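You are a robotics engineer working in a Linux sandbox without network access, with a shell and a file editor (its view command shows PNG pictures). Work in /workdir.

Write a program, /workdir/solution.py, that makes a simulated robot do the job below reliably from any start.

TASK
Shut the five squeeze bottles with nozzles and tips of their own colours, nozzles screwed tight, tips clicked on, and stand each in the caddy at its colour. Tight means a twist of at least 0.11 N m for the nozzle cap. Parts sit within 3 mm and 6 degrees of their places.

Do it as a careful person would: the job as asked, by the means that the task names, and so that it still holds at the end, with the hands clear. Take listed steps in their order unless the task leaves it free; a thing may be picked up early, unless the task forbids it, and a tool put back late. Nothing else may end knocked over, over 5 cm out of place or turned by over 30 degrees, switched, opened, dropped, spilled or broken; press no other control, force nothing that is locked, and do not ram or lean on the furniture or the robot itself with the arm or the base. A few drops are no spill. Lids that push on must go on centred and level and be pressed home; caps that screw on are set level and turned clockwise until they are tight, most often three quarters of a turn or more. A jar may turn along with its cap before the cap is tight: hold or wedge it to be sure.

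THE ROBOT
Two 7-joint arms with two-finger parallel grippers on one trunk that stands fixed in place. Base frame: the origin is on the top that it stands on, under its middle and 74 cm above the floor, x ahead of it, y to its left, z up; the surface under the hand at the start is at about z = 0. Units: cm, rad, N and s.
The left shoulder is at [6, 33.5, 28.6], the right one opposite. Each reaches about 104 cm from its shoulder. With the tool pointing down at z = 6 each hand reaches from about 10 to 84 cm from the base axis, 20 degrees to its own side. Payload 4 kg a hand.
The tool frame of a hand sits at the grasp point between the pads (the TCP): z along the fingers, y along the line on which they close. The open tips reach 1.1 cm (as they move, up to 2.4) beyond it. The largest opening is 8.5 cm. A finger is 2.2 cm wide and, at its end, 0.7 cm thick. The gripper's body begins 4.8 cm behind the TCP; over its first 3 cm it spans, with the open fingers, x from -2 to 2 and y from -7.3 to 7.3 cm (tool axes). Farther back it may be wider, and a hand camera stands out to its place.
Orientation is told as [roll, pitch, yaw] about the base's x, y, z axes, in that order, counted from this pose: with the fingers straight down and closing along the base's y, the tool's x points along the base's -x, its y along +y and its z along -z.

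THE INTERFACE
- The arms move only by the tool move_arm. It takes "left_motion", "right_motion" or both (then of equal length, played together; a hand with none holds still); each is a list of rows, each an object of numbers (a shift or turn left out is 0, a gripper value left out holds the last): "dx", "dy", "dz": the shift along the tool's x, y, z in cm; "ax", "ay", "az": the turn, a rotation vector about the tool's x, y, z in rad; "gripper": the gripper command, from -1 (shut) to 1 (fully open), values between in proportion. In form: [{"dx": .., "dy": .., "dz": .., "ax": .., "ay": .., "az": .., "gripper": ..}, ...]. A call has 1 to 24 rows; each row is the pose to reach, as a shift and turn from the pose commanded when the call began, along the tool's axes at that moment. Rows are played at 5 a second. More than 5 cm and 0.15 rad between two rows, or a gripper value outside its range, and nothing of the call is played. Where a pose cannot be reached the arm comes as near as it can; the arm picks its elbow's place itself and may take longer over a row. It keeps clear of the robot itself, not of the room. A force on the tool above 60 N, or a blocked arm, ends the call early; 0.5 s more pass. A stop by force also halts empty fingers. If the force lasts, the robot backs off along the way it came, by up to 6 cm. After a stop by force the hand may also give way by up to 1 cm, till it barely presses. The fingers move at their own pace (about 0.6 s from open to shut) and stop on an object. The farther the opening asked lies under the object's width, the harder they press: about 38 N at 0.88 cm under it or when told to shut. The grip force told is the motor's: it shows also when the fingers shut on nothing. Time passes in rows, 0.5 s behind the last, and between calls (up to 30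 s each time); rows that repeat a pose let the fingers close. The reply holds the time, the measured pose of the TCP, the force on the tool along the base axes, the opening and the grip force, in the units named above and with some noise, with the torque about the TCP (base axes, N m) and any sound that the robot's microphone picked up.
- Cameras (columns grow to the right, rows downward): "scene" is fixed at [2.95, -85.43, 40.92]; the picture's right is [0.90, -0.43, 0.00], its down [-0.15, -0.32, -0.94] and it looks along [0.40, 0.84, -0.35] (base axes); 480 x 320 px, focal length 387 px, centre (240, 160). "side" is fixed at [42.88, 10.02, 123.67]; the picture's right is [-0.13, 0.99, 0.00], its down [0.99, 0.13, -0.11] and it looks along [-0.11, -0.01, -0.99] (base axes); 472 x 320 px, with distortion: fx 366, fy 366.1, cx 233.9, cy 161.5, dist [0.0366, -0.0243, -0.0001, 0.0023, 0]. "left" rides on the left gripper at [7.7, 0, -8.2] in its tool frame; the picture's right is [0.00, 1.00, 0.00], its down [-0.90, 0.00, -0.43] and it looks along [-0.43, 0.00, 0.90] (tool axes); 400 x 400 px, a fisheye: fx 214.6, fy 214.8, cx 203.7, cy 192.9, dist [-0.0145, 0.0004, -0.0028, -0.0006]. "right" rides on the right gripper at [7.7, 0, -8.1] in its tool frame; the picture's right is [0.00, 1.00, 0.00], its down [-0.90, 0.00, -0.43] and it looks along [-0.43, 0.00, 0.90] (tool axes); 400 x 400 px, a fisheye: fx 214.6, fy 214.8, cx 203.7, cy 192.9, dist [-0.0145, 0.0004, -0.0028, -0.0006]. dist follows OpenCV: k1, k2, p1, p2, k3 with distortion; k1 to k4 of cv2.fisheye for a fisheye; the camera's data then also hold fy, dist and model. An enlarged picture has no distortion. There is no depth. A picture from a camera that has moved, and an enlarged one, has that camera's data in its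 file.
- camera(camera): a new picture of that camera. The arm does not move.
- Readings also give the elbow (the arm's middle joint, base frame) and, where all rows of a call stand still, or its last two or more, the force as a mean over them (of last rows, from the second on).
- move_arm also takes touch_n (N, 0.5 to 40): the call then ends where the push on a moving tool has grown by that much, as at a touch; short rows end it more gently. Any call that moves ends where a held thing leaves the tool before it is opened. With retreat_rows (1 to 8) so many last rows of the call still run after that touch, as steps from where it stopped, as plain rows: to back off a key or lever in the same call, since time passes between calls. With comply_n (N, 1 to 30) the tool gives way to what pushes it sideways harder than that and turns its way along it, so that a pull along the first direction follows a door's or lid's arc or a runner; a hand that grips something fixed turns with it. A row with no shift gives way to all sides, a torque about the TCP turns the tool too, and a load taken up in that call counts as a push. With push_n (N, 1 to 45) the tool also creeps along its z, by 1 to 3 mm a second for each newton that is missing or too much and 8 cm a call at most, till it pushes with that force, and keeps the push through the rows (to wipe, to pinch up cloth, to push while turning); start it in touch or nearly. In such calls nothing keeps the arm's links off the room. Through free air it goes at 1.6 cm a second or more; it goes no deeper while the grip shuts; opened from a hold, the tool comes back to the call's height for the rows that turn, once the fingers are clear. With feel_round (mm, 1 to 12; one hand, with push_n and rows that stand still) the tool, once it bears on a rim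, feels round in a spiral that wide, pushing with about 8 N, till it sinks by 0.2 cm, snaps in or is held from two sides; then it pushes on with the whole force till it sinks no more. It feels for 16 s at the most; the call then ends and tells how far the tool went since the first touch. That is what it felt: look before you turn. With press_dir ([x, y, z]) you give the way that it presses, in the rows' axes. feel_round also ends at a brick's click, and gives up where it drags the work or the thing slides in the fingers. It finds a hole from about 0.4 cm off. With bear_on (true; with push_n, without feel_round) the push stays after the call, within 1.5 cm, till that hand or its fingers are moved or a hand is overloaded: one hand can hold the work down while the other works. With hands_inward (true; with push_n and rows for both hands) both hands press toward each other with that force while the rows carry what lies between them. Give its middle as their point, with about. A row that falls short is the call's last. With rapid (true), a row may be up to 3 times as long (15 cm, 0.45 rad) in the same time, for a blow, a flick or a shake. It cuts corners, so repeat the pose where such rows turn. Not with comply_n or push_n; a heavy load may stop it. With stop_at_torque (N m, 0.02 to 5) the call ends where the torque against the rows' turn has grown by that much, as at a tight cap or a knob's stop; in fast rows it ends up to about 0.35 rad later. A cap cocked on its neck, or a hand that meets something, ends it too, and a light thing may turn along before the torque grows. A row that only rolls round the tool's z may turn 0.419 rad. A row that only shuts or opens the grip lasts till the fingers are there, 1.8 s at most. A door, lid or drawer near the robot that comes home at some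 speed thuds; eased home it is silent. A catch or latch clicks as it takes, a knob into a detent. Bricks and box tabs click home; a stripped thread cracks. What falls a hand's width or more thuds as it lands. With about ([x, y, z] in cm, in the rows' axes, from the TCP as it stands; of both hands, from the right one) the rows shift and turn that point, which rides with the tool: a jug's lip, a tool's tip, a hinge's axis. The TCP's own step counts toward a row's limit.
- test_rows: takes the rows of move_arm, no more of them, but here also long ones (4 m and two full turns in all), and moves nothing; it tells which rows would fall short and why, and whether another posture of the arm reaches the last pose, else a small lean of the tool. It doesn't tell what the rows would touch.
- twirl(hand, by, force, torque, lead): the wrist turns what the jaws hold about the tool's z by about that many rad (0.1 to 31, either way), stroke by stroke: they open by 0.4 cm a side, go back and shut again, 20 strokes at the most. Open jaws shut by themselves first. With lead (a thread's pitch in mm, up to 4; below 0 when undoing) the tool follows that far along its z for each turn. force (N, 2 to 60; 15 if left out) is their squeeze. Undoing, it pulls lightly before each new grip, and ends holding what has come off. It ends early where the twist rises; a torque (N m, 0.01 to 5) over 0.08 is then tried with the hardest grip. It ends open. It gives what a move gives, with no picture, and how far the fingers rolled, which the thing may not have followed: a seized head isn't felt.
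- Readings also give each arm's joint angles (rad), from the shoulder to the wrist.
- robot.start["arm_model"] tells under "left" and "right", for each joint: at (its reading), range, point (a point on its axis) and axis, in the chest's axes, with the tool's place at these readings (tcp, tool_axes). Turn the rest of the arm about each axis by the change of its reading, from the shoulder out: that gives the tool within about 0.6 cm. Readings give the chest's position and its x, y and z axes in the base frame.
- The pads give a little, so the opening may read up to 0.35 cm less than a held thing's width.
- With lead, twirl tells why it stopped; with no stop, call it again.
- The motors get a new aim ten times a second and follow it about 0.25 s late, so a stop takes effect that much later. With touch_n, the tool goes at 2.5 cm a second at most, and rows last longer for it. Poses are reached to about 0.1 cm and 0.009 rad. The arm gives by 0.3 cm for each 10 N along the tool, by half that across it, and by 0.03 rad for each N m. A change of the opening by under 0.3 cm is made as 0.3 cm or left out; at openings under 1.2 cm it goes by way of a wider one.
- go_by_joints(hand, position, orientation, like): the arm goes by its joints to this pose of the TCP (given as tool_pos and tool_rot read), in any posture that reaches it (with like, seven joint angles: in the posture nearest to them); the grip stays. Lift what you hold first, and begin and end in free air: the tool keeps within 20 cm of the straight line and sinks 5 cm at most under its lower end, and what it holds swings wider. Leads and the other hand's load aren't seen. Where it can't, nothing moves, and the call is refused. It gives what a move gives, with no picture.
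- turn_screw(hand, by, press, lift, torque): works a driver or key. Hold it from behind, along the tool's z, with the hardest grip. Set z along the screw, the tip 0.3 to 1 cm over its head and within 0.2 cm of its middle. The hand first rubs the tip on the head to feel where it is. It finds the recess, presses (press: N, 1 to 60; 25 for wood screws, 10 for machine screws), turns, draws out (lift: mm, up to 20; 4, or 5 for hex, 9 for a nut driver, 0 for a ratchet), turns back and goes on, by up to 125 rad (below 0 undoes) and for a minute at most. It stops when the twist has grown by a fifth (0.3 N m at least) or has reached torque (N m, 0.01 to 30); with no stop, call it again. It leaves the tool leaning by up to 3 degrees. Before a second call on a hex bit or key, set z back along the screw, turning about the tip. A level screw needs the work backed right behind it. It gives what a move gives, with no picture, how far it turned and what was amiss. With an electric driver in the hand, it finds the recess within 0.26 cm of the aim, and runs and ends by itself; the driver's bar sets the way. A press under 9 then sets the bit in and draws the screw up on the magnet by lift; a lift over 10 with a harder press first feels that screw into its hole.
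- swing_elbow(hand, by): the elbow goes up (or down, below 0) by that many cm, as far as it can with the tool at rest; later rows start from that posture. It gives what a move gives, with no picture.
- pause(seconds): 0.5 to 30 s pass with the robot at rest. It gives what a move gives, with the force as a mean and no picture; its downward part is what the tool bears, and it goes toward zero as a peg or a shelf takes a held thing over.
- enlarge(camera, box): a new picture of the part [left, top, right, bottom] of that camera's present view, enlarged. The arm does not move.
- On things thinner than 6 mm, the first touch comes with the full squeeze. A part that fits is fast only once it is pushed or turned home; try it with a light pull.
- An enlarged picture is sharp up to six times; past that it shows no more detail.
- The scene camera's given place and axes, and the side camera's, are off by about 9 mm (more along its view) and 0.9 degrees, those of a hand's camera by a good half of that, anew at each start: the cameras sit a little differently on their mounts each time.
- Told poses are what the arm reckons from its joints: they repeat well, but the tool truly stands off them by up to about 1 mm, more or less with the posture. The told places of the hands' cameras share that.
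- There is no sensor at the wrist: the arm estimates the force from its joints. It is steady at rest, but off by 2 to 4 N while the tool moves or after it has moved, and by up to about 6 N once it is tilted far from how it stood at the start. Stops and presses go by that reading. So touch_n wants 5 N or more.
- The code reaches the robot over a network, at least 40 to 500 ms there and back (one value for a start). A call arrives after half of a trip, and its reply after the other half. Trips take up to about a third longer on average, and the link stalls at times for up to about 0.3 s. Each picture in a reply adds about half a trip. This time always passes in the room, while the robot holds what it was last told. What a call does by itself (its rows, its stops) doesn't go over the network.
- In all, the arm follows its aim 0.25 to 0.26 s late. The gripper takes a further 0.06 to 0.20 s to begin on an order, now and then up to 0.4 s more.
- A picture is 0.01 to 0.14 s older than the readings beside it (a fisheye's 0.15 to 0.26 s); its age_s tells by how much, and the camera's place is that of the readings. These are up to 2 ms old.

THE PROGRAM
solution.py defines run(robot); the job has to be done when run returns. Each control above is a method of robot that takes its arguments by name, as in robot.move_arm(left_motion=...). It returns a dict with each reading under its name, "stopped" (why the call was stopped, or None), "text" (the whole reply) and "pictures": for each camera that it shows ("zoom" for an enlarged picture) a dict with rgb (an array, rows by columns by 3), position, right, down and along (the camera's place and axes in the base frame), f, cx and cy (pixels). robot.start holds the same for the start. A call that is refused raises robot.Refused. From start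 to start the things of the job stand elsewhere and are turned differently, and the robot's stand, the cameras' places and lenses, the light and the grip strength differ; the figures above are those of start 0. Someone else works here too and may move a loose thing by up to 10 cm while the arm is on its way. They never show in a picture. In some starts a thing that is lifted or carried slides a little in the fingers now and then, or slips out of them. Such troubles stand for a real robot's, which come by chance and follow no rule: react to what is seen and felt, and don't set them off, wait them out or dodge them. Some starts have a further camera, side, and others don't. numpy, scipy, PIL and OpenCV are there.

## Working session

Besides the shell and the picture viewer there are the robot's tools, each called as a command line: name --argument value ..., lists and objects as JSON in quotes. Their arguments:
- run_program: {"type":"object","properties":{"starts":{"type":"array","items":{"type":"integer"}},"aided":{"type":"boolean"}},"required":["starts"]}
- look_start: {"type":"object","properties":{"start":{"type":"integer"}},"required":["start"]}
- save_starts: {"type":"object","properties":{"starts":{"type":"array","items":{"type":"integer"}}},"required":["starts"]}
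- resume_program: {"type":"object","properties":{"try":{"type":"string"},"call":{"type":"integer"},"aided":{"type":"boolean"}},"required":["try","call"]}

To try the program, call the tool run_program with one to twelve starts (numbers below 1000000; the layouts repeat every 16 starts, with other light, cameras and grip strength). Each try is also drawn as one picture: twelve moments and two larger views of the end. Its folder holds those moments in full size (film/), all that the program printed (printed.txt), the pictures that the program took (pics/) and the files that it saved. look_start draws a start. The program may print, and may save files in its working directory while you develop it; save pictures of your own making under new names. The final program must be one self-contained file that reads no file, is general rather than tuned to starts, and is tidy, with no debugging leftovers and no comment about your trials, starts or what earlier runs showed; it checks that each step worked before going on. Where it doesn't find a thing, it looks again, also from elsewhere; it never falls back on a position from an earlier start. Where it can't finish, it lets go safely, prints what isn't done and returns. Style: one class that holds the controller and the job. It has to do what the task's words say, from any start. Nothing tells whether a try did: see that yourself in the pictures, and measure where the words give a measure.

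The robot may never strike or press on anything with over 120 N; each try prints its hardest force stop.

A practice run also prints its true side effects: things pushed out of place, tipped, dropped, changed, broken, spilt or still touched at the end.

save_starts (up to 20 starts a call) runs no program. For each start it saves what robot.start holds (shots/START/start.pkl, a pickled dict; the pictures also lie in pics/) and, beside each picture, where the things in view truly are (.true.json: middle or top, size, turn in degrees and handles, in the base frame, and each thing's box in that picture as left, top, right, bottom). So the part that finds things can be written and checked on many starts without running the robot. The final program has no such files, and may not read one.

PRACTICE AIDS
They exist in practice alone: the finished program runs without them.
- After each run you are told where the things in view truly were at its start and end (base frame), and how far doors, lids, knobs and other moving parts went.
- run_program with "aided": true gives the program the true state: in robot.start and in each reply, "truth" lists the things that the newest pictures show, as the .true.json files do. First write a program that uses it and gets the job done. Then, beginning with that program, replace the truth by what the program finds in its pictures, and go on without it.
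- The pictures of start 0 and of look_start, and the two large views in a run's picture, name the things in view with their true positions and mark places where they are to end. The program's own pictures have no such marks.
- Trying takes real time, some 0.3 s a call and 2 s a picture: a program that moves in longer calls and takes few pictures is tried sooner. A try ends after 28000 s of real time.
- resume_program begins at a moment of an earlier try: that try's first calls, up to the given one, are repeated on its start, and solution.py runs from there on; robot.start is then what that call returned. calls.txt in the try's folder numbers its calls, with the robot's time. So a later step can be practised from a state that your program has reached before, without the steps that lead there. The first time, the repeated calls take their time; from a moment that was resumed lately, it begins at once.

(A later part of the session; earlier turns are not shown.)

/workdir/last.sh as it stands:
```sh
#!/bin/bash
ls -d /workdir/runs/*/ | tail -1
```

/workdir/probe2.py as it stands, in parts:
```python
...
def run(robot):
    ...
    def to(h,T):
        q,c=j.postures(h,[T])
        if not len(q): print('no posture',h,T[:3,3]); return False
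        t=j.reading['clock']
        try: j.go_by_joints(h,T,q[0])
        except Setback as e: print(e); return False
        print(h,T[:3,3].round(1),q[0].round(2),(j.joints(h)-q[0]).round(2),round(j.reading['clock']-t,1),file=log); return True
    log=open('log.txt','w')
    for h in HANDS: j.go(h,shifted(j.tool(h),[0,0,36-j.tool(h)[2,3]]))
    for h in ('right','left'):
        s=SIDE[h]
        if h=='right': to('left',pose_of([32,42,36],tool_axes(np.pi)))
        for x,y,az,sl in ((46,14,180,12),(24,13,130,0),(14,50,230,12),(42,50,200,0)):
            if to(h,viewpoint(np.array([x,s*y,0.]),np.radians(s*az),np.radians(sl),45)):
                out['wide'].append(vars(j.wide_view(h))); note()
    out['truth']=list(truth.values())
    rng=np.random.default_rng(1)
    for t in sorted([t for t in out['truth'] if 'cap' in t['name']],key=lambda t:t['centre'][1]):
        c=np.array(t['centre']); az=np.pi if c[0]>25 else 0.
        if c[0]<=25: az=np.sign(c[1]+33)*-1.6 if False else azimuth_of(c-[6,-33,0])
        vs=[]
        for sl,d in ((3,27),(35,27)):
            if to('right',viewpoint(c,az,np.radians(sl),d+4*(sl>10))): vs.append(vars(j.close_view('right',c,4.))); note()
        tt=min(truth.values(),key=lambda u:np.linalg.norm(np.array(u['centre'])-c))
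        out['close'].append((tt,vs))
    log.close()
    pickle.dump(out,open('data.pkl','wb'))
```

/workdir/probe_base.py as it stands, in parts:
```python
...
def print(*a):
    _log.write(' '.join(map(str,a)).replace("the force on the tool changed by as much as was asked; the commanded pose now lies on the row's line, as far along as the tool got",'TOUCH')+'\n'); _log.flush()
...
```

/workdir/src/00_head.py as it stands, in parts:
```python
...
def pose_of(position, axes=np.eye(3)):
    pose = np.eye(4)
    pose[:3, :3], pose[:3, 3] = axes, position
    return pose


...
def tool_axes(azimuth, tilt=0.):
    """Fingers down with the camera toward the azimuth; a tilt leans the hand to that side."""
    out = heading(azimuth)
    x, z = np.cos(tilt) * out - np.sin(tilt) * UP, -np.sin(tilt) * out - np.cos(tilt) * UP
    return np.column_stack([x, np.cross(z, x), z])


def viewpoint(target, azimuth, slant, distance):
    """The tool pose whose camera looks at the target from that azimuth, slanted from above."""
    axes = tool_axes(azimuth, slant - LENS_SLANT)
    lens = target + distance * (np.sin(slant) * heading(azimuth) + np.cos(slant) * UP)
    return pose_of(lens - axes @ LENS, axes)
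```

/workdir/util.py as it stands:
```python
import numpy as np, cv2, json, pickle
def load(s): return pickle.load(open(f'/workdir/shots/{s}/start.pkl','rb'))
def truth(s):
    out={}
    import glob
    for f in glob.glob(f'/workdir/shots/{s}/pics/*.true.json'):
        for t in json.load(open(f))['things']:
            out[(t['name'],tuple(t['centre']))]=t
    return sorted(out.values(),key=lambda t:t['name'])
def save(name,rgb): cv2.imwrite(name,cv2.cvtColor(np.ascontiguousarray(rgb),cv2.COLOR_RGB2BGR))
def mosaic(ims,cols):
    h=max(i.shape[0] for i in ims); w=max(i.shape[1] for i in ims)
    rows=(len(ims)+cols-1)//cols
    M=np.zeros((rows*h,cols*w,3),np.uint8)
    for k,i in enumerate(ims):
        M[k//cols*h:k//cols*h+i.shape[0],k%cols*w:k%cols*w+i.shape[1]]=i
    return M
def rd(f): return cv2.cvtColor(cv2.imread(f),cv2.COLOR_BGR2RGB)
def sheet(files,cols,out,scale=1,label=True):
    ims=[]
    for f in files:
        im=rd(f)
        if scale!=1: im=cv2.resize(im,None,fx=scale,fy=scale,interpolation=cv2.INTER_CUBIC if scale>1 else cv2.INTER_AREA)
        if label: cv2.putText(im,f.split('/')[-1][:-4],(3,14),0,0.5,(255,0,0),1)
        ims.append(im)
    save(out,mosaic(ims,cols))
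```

View /workdir/v/a.png

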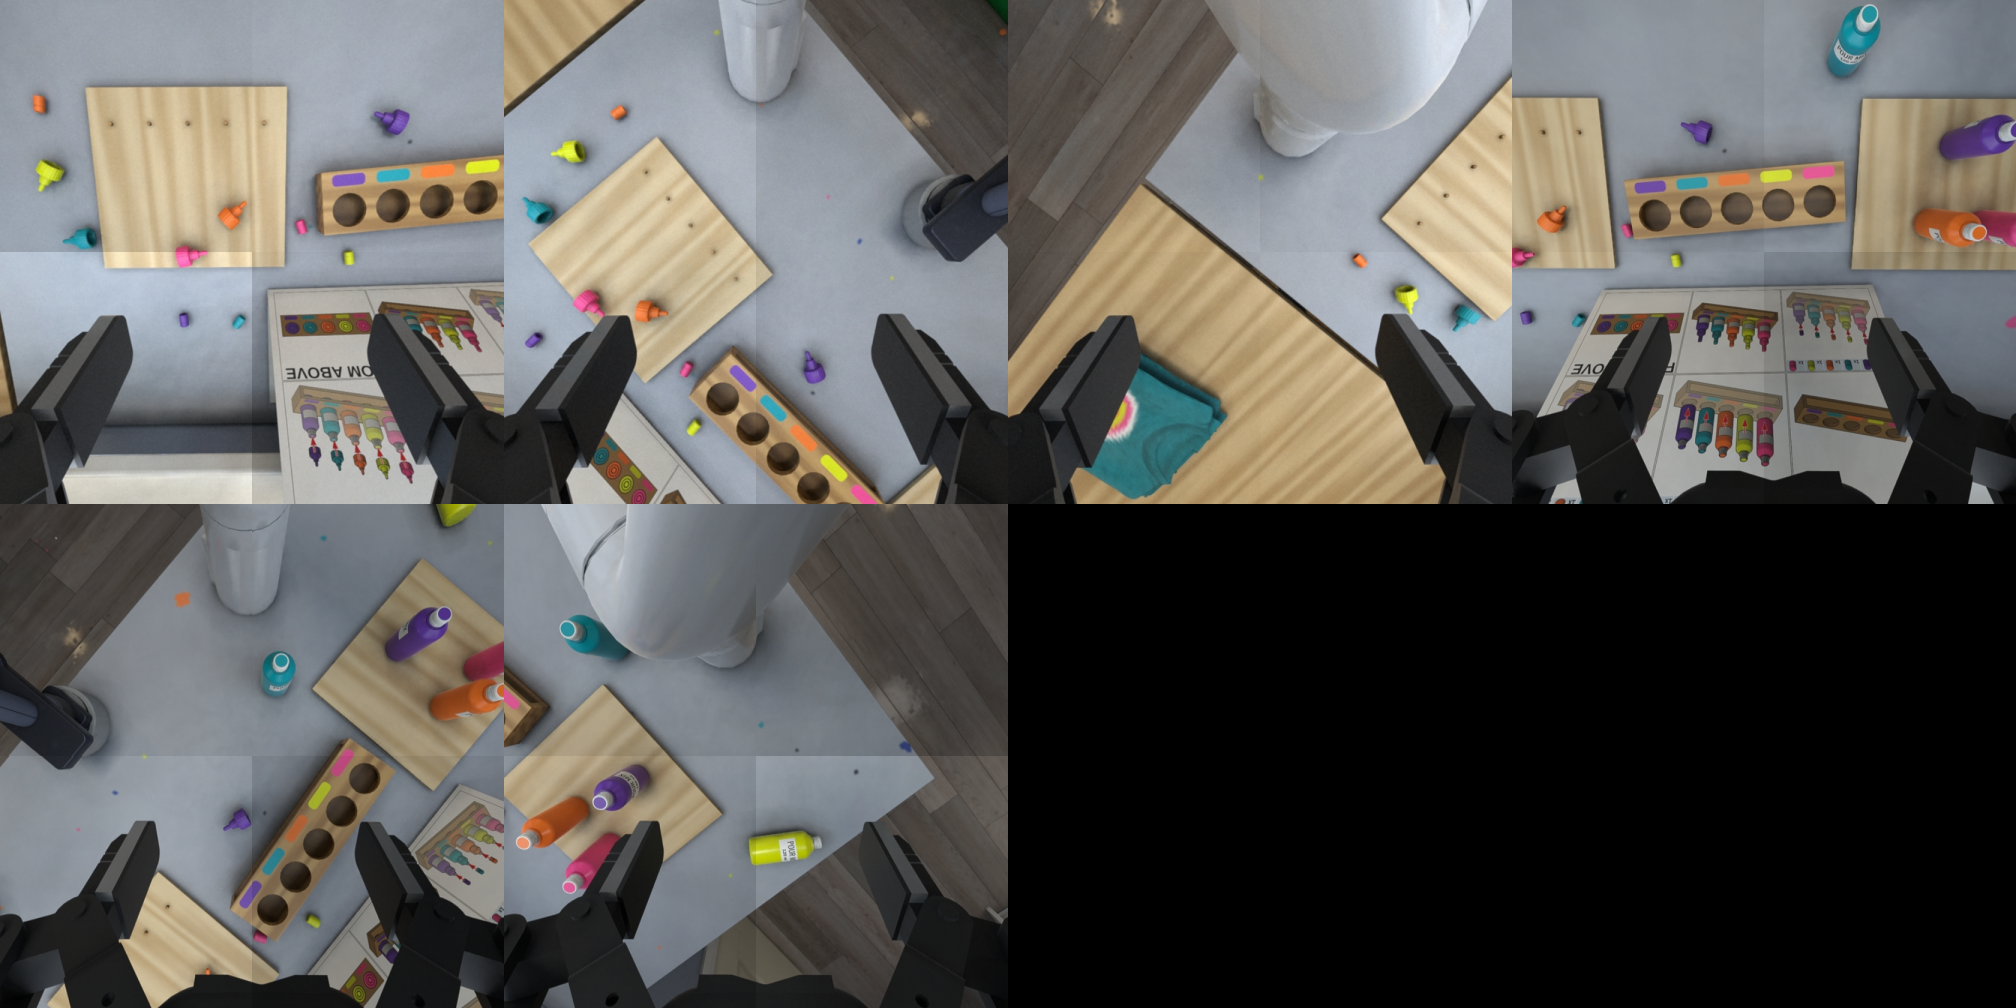

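View /workdir/v/b.png

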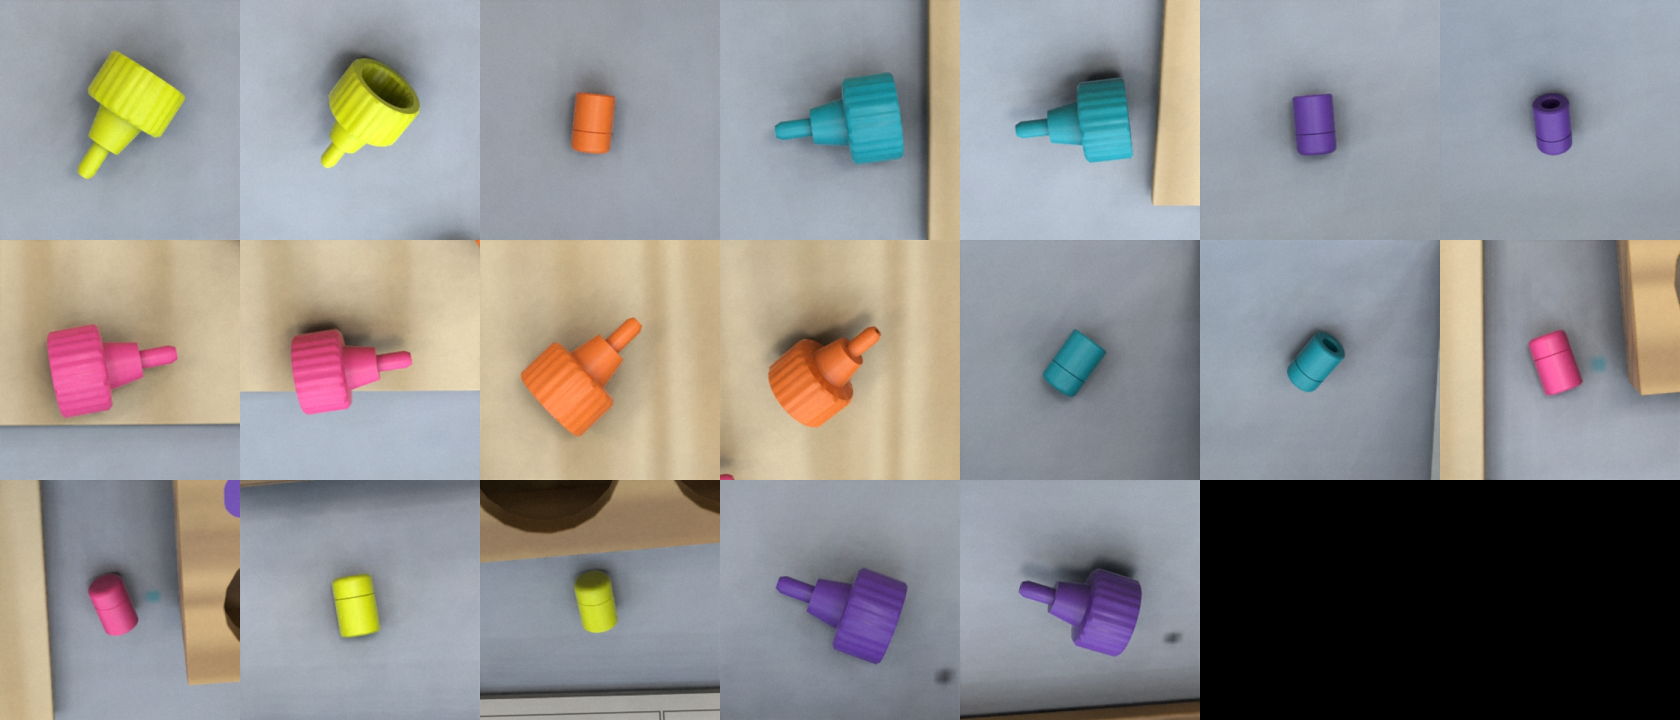

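```bash
cd /workdir && python3 - <<'E'
s=open('probe2.py').read()
s=s.replace("""        for x,y,az,sl in ((46,14,180,12),(24,13,130,0),(14,50,230,12),(42,50,200,0)):
            if to(h,viewpoint(np.array([x,s*y,0.]),np.radians(s*az),np.radians(sl),45)):""",
"""        for x,y,z,az,tl in ((43,17,34,180,8),(27,12,35,160,-16),(19,54,35,80,-14),(44,54,35,90,-8),(24,24,32,0,-22)):
            if to(h,pose_of([x,s*y,z],tool_axes(np.radians(s*az),np.radians(tl)))):""")
s=s.replace("print('no posture',h,T[:3,3])","print('no posture',h,T[:3,3],file=log)")
s=s.replace("    out['truth']=list","""        if h=='right': to('right',pose_of([32,-42,36],tool_axes(-1.5)))
    to('left',pose_of([32,42,36],tool_axes(1.5)))
    out['truth']=list""")
s=s.replace("((3,27),(35,27))","((12,26),(38,22))")
open('probe2.py','w').write(s)
E
cat src/00_head.py src/20_arm.py probe2.py > solution.py
```

```text
(no output)
```

run_program --starts '[3,4,7,9,11,12]' --aided true

```text
start 3: the program ran to its end; ended at 145 s after 91 calls; force stops 0; side effects: none; picture: runs/016_start3/film.png
truly, at the start (base frame, cm): bottle caddy middle [33.4, 18.7, 2.1], turned -87.0 degrees; squeeze bottle middle [33.1, 53.8, 6.4], turned -76.0 degrees; squeeze bottle middle [27.9, 70.8, 2.1], turned -5.0 degrees; squeeze bottle middle [27.5, 47.2, 6.4], turned 18.0 degrees; squeeze bottle middle [22.4, 38.8, 6.4], turned 52.0 degrees; squeeze bottle middle [21.2, 49.5, 6.4], turned 173.0 degrees; nozzle cap middle [27.4, -19.5, 2.3], turned 173.0 degrees; tip cap middle [56.8, -10.9, 0.7], turned 29.0 degrees; nozzle cap middle [29.2, -32.2, 1.4], turned 56.0 degrees; tip cap middle [44.4, 0.1, 1.0], turned 24.0 degrees; nozzle cap middle [30.7, -8.7, 2.3], turned -13.0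 degrees; tip cap middle [23.8, -9.8, 1.6], turned 70.0 degrees; nozzle cap middle [47.3, -17.3, 1.4], turned -14.0 degrees; tip cap middle [27.0, 3.0, 0.6], turned 90.0 degrees; nozzle cap middle [16.1, -7.0, 1.4], turned 68.0 degrees; tip cap middle [25.2, 5.0, 0.7], turned -162.0 degrees
truly, at the end (base frame, cm): bottle caddy middle [33.4, 18.7, 2.1], turned -87.0 degrees; squeeze bottle middle [33.1, 53.8, 6.4], turned -76.0 degrees; squeeze bottle middle [27.9, 70.8, 2.1], turned -5.0 degrees; squeeze bottle middle [27.5, 47.2, 6.4], turned 18.0 degrees; squeeze bottle middle [22.4, 38.8, 6.4], turned 52.0 degrees; squeeze bottle middle [21.2, 49.5, 6.4], turned 173.0 degrees; nozzle cap middle [27.4, -19.5, 2.3], turned 173.0 degrees; tip cap middle [56.8, -10.9, 0.7], turned 29.0 degrees; nozzle cap middle [29.2, -32.2, 1.4], turned 56.0 degrees; tip cap middle [44.4, 0.1, 1.0], turned 24.0 degrees; nozzle cap middle [30.7, -8.7, 2.3], turned -13.0 degrees; tip cap middle [23.8, -9.8, 1.6], turned 70.0 degrees; nozzle cap middle [47.3, -17.3, 1.4], turned -14.0 degrees; tip cap middle [27.0, 3.0, 0.6], turned 90.0 degrees; nozzle cap middle [16.1, -7.0, 1.4], turned 68.0 degrees; tip cap middle [25.2, 5.0, 0.7], turned -162.0 degrees

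start 4: the program ran to its end; ended at 171 s after 85 calls; force stops 0; side effects: none; picture: runs/016_start4/film.png
truly, at the start (base frame, cm): bottle caddy middle [30.7, 3.8, 2.1], turned 179.0 degrees; squeeze bottle middle [39.3, 35.3, 6.4], turned 29.0 degrees; squeeze bottle middle [26.8, 43.2, 6.4], turned 14.0 degrees; squeeze bottle middle [30.7, 28.5, 6.4], turned 81.0 degrees; squeeze bottle middle [21.4, 13.2, 3.5], turned 124.0 degrees; squeeze bottle middle [18.4, 42.6, 2.1], turned 83.0 degrees; nozzle cap middle [45.1, -30.0, 2.3], turned 162.0 degrees; tip cap middle [42.7, -49.4, 0.7], turned -104.0 degrees; nozzle cap middle [28.5, -17.0, 1.4], turned 0.0 degrees; tip cap middle [12.7, -16.8, 0.7], turned 100.0 degrees; nozzle cap middle [33.7, -32.1, 2.3], turned 64.0 degrees; tip cap middle [35.5, -40.2, 1.6], turned 158.0 degrees; nozzle cap middle [18.9, -6.9, 1.4], turned 26.0 degrees; tip cap middle [13.5, -42.7, 0.7], turned 70.0 degrees; nozzle cap middle [52.0, -31.5, 1.4], turned 90.0 degrees; tip cap middle [50.9, -39.9, 0.6], turned 21.0 degrees
truly, at the end (base frame, cm): bottle caddy middle [30.7, 3.8, 2.1], turned 179.0 degrees; squeeze bottle middle [39.3, 35.3, 6.4], turned 29.0 degrees; squeeze bottle middle [26.8, 43.2, 6.4], turned 14.0 degrees; squeeze bottle middle [30.7, 28.5, 6.4], turned 81.0 degrees; squeeze bottle middle [21.4, 13.2, 3.5], turned 124.0 degrees; squeeze bottle middle [18.4, 42.6, 2.1], turned 83.0 degrees; nozzle cap middle [45.1, -30.0, 2.3], turned 162.0 degrees; tip cap middle [42.7, -49.4, 0.7], turned -104.0 degrees; nozzle cap middle [28.5, -17.0, 1.4], turned 0.0 degrees; tip cap middle [12.7, -16.8, 0.7], turned 100.0 degrees; nozzle cap middle [33.7, -32.1, 2.3],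 turned 64.0 degrees; tip cap middle [35.5, -40.2, 1.6], turned 158.0 degrees; nozzle cap middle [18.9, -6.9, 1.4], turned 26.0 degrees; tip cap middle [13.5, -42.7, 0.7], turned 70.0 degrees; nozzle cap middle [52.0, -31.5, 1.4], turned 90.0 degrees; tip cap middle [50.9, -39.9, 0.6], turned 21.0 degrees

start 7: the program ran to its end; ended at 121 s after 82 calls; force stops 0; side effects: none; picture: runs/016_start7/film.png
truly, at the start (base frame, cm): bottle caddy middle [38.3, -1.8, 2.1], turned 109.0 degrees; squeeze bottle middle [38.7, 36.0, 6.4], turned -72.0 degrees; squeeze bottle middle [14.0, 39.7, 2.1], turned 86.0 degrees; squeeze bottle middle [38.4, 27.4, 6.4], turned -87.0 degrees; squeeze bottle middle [14.3, 2.7, 5.5], turned -23.0 degrees; squeeze bottle middle [28.6, 32.0, 6.4], turned -107.0 degrees; nozzle cap middle [26.2, -48.6, 1.4], turned 102.0 degrees; tip cap middle [41.6, -28.6, 1.5], turned 153.0 degrees; nozzle cap middle [49.7, -41.4, 1.4], turned -73.0 degrees; tip cap middle [37.9, -44.3, 1.5], turned 128.0 degrees; nozzle cap middle [34.3, -32.0, 2.3], turned 108.0 degrees; tip cap middle [50.6, -26.1, 0.6], turned 25.0 degrees; nozzle cap middle [33.6, -40.2, 2.3], turned 159.0 degrees; tip cap middle [17.2, -38.4, 0.7], turned -72.0 degrees; nozzle cap middle [20.8, -43.4, 1.4], turned -120.0 degrees; tip cap middle [30.6, -30.8, 1.5], turned 15.0 degrees
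truly, at the end (base frame, cm): bottle caddy middle [38.3, -1.8, 2.1], turned 109.0 degrees; squeeze bottle middle [38.7, 36.0, 6.4], turned -72.0 degrees; squeeze bottle middle [14.0, 39.7, 2.1], turned 86.0 degrees; squeeze bottle middle [38.4, 27.4, 6.4], turned -87.0 degrees; squeeze bottle middle [14.3, 2.7, 5.5], turned -23.0 degrees; squeeze bottle middle [28.6, 32.0, 6.4], turned -107.0 degrees; nozzle cap middle [26.2, -48.6, 1.4], turned 102.0 degrees; tip cap middle [41.6, -28.6, 1.5], turned 153.0 degrees; nozzle cap middle [49.7, -41.4, 1.4], turned -73.0 degrees; tip cap middle [37.9, -44.3, 1.5], turned 128.0 degrees; nozzle cap middle [34.3, -32.0, 2.3], turned 108.0 degrees; tip cap middle [50.6, -26.1, 0.6], turned 25.0 degrees; nozzle cap middle [33.6, -40.2, 2.3], turned 159.0 degrees; tip cap middle [17.2, -38.4, 0.7], turned -72.0 degrees; nozzle cap middle [20.8, -43.4, 1.4], turned -120.0 degrees; tip cap middle [30.6, -30.8, 1.5], turned 15.0 degrees
go_by_joints was refused: it found no way there; nothing moved

start 9: the program ran to its end; ended at 134 s after 85 calls; force stops 0; side effects: none; picture: runs/016_start9/film.png
truly, at the start (base frame, cm): bottle caddy middle [30.8, 14.0, 2.1], turned -90.0 degrees; squeeze bottle middle [33.1, 49.4, 6.4], turned -144.0 degrees; squeeze bottle middle [3.3, 42.5, 5.5], turned 46.0 degrees; squeeze bottle middle [32.1, 42.9, 6.4], turned 178.0 degrees; squeeze bottle middle [21.5, 24.2, 5.5], turned 12.0 degrees; squeeze bottle middle [24.8, 45.0, 6.4], turned -105.0 degrees; nozzle cap middle [42.3, 1.4, 1.4], turned -7.0 degrees; tip cap middle [38.0, -1.7, 0.6], turned 45.0 degrees; nozzle cap middle [40.8, -24.6, 2.3], turned -123.0 degrees; tip cap middle [37.8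, -11.3, 1.6], turned 174.0 degrees; nozzle cap middle [27.4, -17.7, 2.3], turned 72.0 degrees; nozzle cap middle [35.9, -26.4, 2.3], turned 29.0 degrees; tip cap middle [38.8, -36.2, 0.7], turned -34.0 degrees; nozzle cap middle [16.0, 1.2, 1.4], turned -48.0 degrees; tip cap middle [38.6, 7.8, 0.7], turned 167.0 degrees; paint caddy leaflet middle [55.6, 16.5, 13.3], turned -90.0 degrees
truly, at the end (base frame, cm): bottle caddy middle [30.8, 14.0, 2.1], turned -90.0 degrees; squeeze bottle middle [33.1, 49.4, 6.4], turned -144.0 degrees; squeeze bottle middle [3.3, 42.5, 5.5], turned 46.0 degrees; squeeze bottle middle [32.1, 42.9, 6.4], turned 178.0 degrees; squeeze bottle middle [21.5, 24.2, 5.5], turned 12.0 degrees; squeeze bottle middle [24.8, 45.0, 6.4], turned -105.0 degrees; nozzle cap middle [42.3, 1.4, 1.4], turned -7.0 degrees; tip cap middle [38.0, -1.7, 0.6], turned 45.0 degrees; nozzle cap middle [40.8, -24.6, 2.3], turned -123.0 degrees; tip cap middle [37.8, -11.3, 1.6], turned 174.0 degrees; nozzle cap middle [27.4, -17.7, 2.3], turned 72.0 degrees; nozzle cap middle [35.9, -26.4, 2.3], turned 29.0 degrees; tip cap middle [38.8, -36.2, 0.7], turned -34.0 degrees; nozzle cap middle [16.0, 1.2, 1.4], turned -48.0 degrees; tip cap middle [38.6, 7.8, 0.7], turned 167.0 degrees; paint caddy leaflet middle [55.6, 16.5, 13.3], turned -90.0 degrees

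start 11: the program ran to its end; ended at 140 s after 92 calls; force stops 0; side effects: none; picture: runs/016_start11/film.png
truly, at the start (base frame, cm): bottle caddy middle [32.8, 11.4, 2.1], turned -31.0 degrees; squeeze bottle middle [33.8, 43.0, 6.4], turned -52.0 degrees; squeeze bottle middle [28.5, 61.6, 2.1], turned 1.0 degrees; squeeze bottle middle [39.8, 35.7, 6.4], turned -85.0 degrees; squeeze bottle middle [17.3, 33.0, 2.1], turned -88.0 degrees; squeeze bottle middle [15.2, 41.1, 2.1], turned 92.0 degrees; nozzle cap middle [32.4, -40.8, 1.4], turned -102.0 degrees; tip cap middle [35.1, -2.1, 0.7], turned 174.0 degrees; nozzle cap middle [42.6, -13.0, 2.3], turned -5.0 degrees; tip cap middle [16.9, -10.6, 0.7], turned -42.0 degrees; nozzle cap middle [33.8, -17.3, 2.3], turned 0.0 degrees; tip cap middle [13.6, -1.4, 0.7], turned -77.0 degrees; nozzle cap middle [47.4, -24.6, 2.3], turned 91.0 degrees; tip cap middle [56.8, -37.4, 0.7], turned -39.0 degrees; nozzle cap middle [21.2, -4.5, 1.4], turned -154.0 degrees; tip cap middle [46.5, -4.2, 0.7], turned -128.0 degrees
truly, at the end (base frame, cm): bottle caddy middle [32.8, 11.4, 2.1], turned -31.0 degrees; squeeze bottle middle [33.8, 43.0, 6.4], turned -52.0 degrees; squeeze bottle middle [28.5, 61.6, 2.1], turned 1.0 degrees; squeeze bottle middle [39.8, 35.7, 6.4], turned -85.0 degrees; squeeze bottle middle [17.3, 33.0, 2.1], turned -88.0 degrees; squeeze bottle middle [15.2, 41.1, 2.1], turned 92.0 degrees; nozzle cap middle [32.4, -40.8, 1.4], turned -102.0 degrees; tip cap middle [35.1, -2.1, 0.7], turned 174.0 degrees; nozzle cap middle [42.6, -13.0, 2.3], turned -5.0 degrees; tip cap middle [16.9, -10.6, 0.7], turned -42.0 degrees; nozzle cap middle [33.8, -17.3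, 2.3], turned 0.0 degrees; tip cap middle [13.6, -1.4, 0.7], turned -77.0 degrees; nozzle cap middle [47.4, -24.6, 2.3], turned 91.0 degrees; tip cap middle [56.8, -37.4, 0.7], turned -39.0 degrees; nozzle cap middle [21.2, -4.5, 1.4], turned -154.0 degrees; tip cap middle [46.5, -4.2, 0.7], turned -128.0 degrees
go_by_joints was refused: it found no way there; nothing moved

start 12: the program ran to its end; ended at 131 s after 85 calls; force stops 0; side effects: none; picture: runs/016_start12/film.png
truly, at the start (base frame, cm): bottle caddy middle [32.2, 11.5, 2.1], turned -48.0 degrees; squeeze bottle middle [39.3, 43.2, 6.4], turned -115.0 degrees; squeeze bottle middle [24.8, 61.3, 2.1], turned 178.0 degrees; squeeze bottle middle [41.0, 36.4, 6.4], turned -92.0 degrees; squeeze bottle middle [29.4, 31.9, 6.4], turned -40.0 degrees; squeeze bottle middle [26.3, 39.9, 6.4], turned 145.0 degrees; nozzle cap middle [49.7, -31.2, 1.1], turned -25.0 degrees; tip cap middle [44.7, -34.5, 1.5], turned 86.0 degrees; nozzle cap middle [22.3, -39.1, 1.4], turned 75.0 degrees; tip cap middle [31.9, -28.5, 1.5], turned -169.0 degrees; nozzle cap middle [31.8, -21.5, 2.3], turned 126.0 degrees; tip cap middle [29.4, -25.1, 1.5], turned 94.0 degrees; nozzle cap middle [36.0, -38.1, 1.1], turned -39.0 degrees; tip cap middle [19.9, -6.0, 0.7], turned 151.0 degrees; nozzle cap middle [22.1, -18.0, 1.4], turned -89.0 degrees; tip cap middle [42.4, -5.4, 0.7], turned -170.0 degrees
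truly, at the end (base frame, cm): bottle caddy middle [32.2, 11.5, 2.1], turned -48.0 degrees; squeeze bottle middle [39.3, 43.2, 6.4], turned -115.0 degrees; squeeze bottle middle [24.8, 61.3, 2.1], turned 178.0 degrees; squeeze bottle middle [41.0, 36.4, 6.4], turned -92.0 degrees; squeeze bottle middle [29.4, 31.9, 6.4], turned -40.0 degrees; squeeze bottle middle [26.3, 39.9, 6.4], turned 145.0 degrees; nozzle cap middle [49.7, -31.2, 1.1], turned -25.0 degrees; tip cap middle [44.7, -34.5, 1.5], turned 86.0 degrees; nozzle cap middle [22.3, -39.1, 1.4], turned 75.0 degrees; tip cap middle [31.9, -28.5, 1.5], turned -169.0 degrees; nozzle cap middle [31.8, -21.5, 2.3], turned 126.0 degrees; tip cap middle [29.4, -25.1, 1.5], turned 94.0 degrees; nozzle cap middle [36.0, -38.1, 1.1], turned -39.0 degrees; tip cap middle [19.9, -6.0, 0.7], turned 151.0 degrees; nozzle cap middle [22.1, -18.0, 1.4], turned -89.0 degrees; tip cap middle [42.4, -5.4, 0.7], turned -170.0 degrees
```

```bash
cd /workdir; ls runs | tail -6; cat $(./last.sh)log.txt | cut -c1-160 | head -14; grep -c 'no post' runs/01[6-9]*/log.txt runs/02*/log.txt; python3 -c "
from util import *
import glob
D=pickle.load(open(sorted(glob.glob('runs/*/'))[-2]+'data.pkl','rb'))
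save('v/a.png',cv2.resize(mosaic([p['rgb'] for p in D['wide']],5),None,fx=0.45,fy=0.45,interpolation=cv2.INTER_AREA))
"
```

```text
016_start11
016_start12
016_start3
016_start4
016_start7
016_start9
left [32. 42. 36.] [-1.65  0.59 -2.1   1.77  0.5   1.68  2.67] [ 0.09  0.04  0.06 -0.02  0.06  0.01 -0.02] 3.1
right [ 43. -17.  34.] [ 0.03  0.15 -0.5   1.62  0.15  1.27  2.59] [-0.    0.01  0.   -0.01  0.   -0.    0.  ] 2.1
right [ 27. -12.  35.] [-0.05  0.24 -0.94  1.58  0.05  1.66  2.59] [ 0.02  0.03  0.   -0.02  0.02 -0.   -0.02] 3.3
right [ 19. -54.  35.] [ 0.34 -0.5   0.63  2.   -2.63 -1.46  1.95] [-0.   -0.02 -0.01  0.02  0.01 -0.   -0.01] 14.2
right [ 44. -54.  35.] [-1.08  0.35 -0.96  1.44 -2.71 -1.48  1.68] [ 0.03  0.03  0.01 -0.02  0.02 -0.01 -0.01] 6.2
right [ 24. -24.  32.] [-1.14  0.62 -2.75  2.22 -2.54 -1.55  1.43] [ 0.08  0.01  0.11 -0.01  0.07  0.01  0.01] 6.4
right [ 32. -42.  36.] [-1.65  0.59 -2.1   1.77 -2.64 -1.68  1.17] [ 0.07  0.03  0.06 -0.02  0.04  0.   -0.  ] 3.8
left [43. 17. 34.] [-0.57  0.38 -1.44  1.62  0.49  1.39  2.23] [ 0.06  0.03  0.05 -0.03  0.03  0.   -0.  ] 3.5
left [27. 12. 35.] [-0.25  0.36 -1.31  1.58  0.16  1.68  2.41] [ 0.04  0.04  0.02 -0.02  0.04  0.   -0.02] 3.2
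left [19. 54. 35.] [ 0.34 -0.5   0.63  2.   -2.63 -1.46  1.95] [ 0.   -0.02 -0.    0.02  0.01 -0.01 -0.  ] 13.8
left [44. 54. 35.] [-1.08  0.35 -0.96  1.44 -2.71 -1.48  1.68] [ 0.02  0.03  0.01 -0.02  0.02 -0.   -0.  ] 6.2
left [24. 24. 32.] [-1.14  0.62 -2.75  2.22 -2.54 -1.55  1.43] [ 0.08  0.01  0.12 -0.01  0.06  0.01  0.01] 6.5
left [32. 42. 36.] [-1.65  0.59 -2.1   1.77 -2.64 -1.68  1.17] [ 0.08  0.03  0.07 -0.02  0.04  0.   -0.01] 3.7
right [ 38.1 -36.2  20.3] [-0.84  0.54 -1.11  1.85 -2.71 -1.31 -0.44] [ 0.01  0.04  0.   -0.02  0.03 -0.01 -0.02] 5.6
runs/016_start11/log.txt:1
runs/016_start12/log.txt:5
runs/016_start3/log.txt:2
runs/016_start4/log.txt:5
runs/016_start7/log.txt:6
runs/016_start9/log.txt:3grep: runs/02*/log.txt: No such file or directory
```

View /workdir/v/a.png

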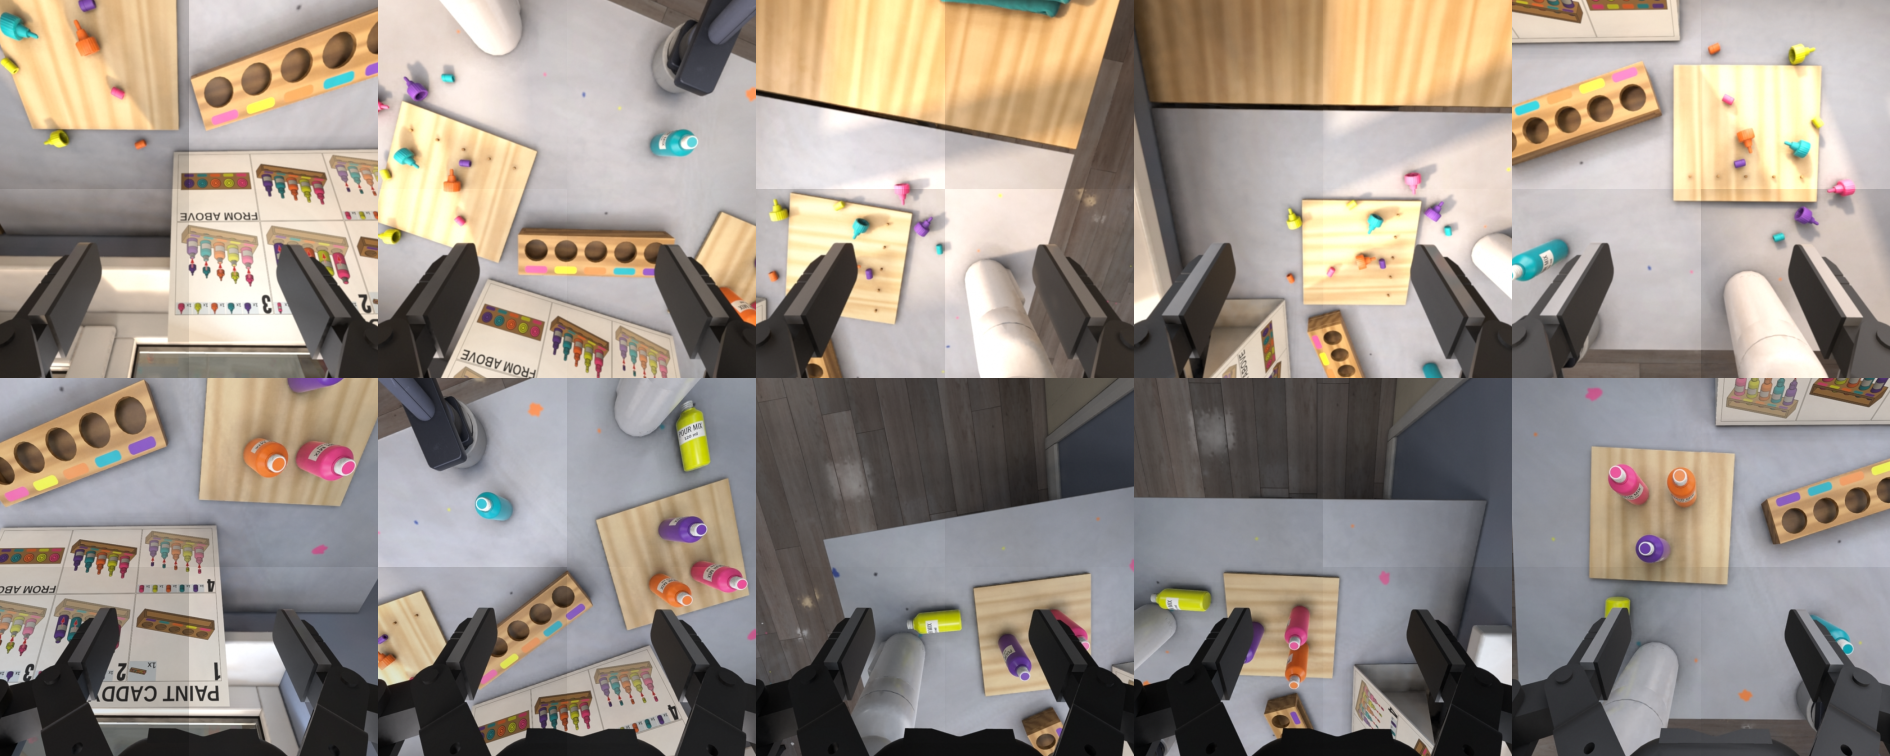

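```bash
cd /workdir; python3 -c "
from util import *
import glob
ims=[]
for s in (7,12,4,3):
    D=pickle.load(open(f'runs/016_start{s}/data.pkl','rb'))
    ims+=[v['rgb'][50:350,50:350] for t,vs in D['close'] for v in vs]
save('v/b.png',cv2.resize(mosaic(ims,12),None,fx=0.55,fy=0.55,interpolation=cv2.INTER_AREA))
"
```

```text
(no output)
```

View /workdir/v/b.png

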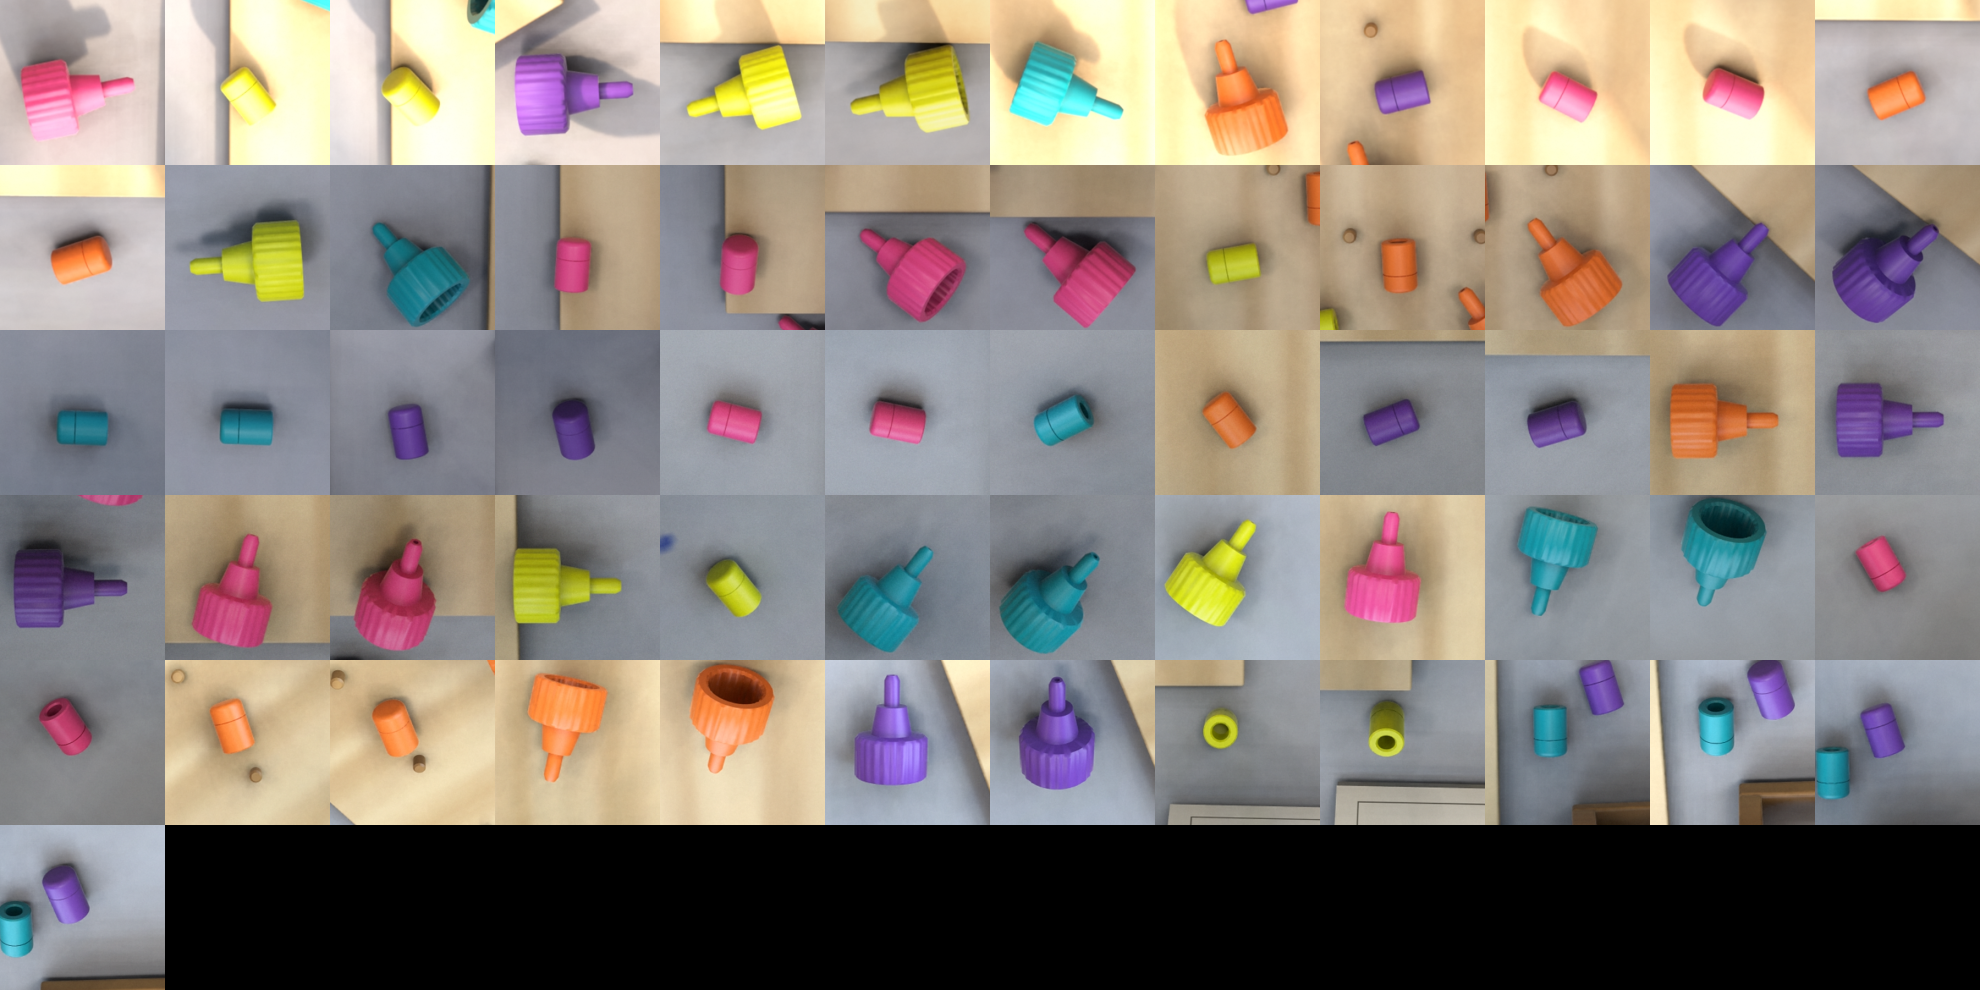

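```bash
cd /workdir; cat > t3.py <<'E'
from util import *
import glob
ims=[]
for f in sorted(glob.glob('runs/01[56]_*/data.pkl')):
    D=pickle.load(open(f,'rb'))
    for vs in ([v for t,vs in D['close'] for v in vs], D['wide']):
        H=np.zeros((256,256))
        for v in vs:
            hsv=cv2.cvtColor(cv2.GaussianBlur(v['rgb'],(3,3),0),cv2.COLOR_RGB2HSV_FULL).reshape(-1,3); hsv=hsv[hsv[:,2]>50]
            np.add.at(H,(255-hsv[:,1],(hsv[:,0].astype(int)+64)%256),1)
        im=cv2.applyColorMap(np.clip(np.log1p(H)*28,0,255).astype('u1'),cv2.COLORMAP_INFERNO)[...,::-1]
        im=cv2.resize(im,(720,256))
        for h in range(-90,270,30):
            x=(h+90)*2; im[:,x]=im[:,x]//2+50; cv2.putText(im,str(h),(x+1,10),0,0.35,(255,255,255),1)
        for s in (.2,.4,.6,.8): im[int(255-255*s)]=im[int(255-255*s)]//2+50
        cv2.putText(im,f.split('/')[1],(400,40),0,0.5,(255,255,255),1)
        ims.append(im)
save('v/a.png',mosaic(ims,2))
E
python3 t3.py
```

```text
(no output)
```

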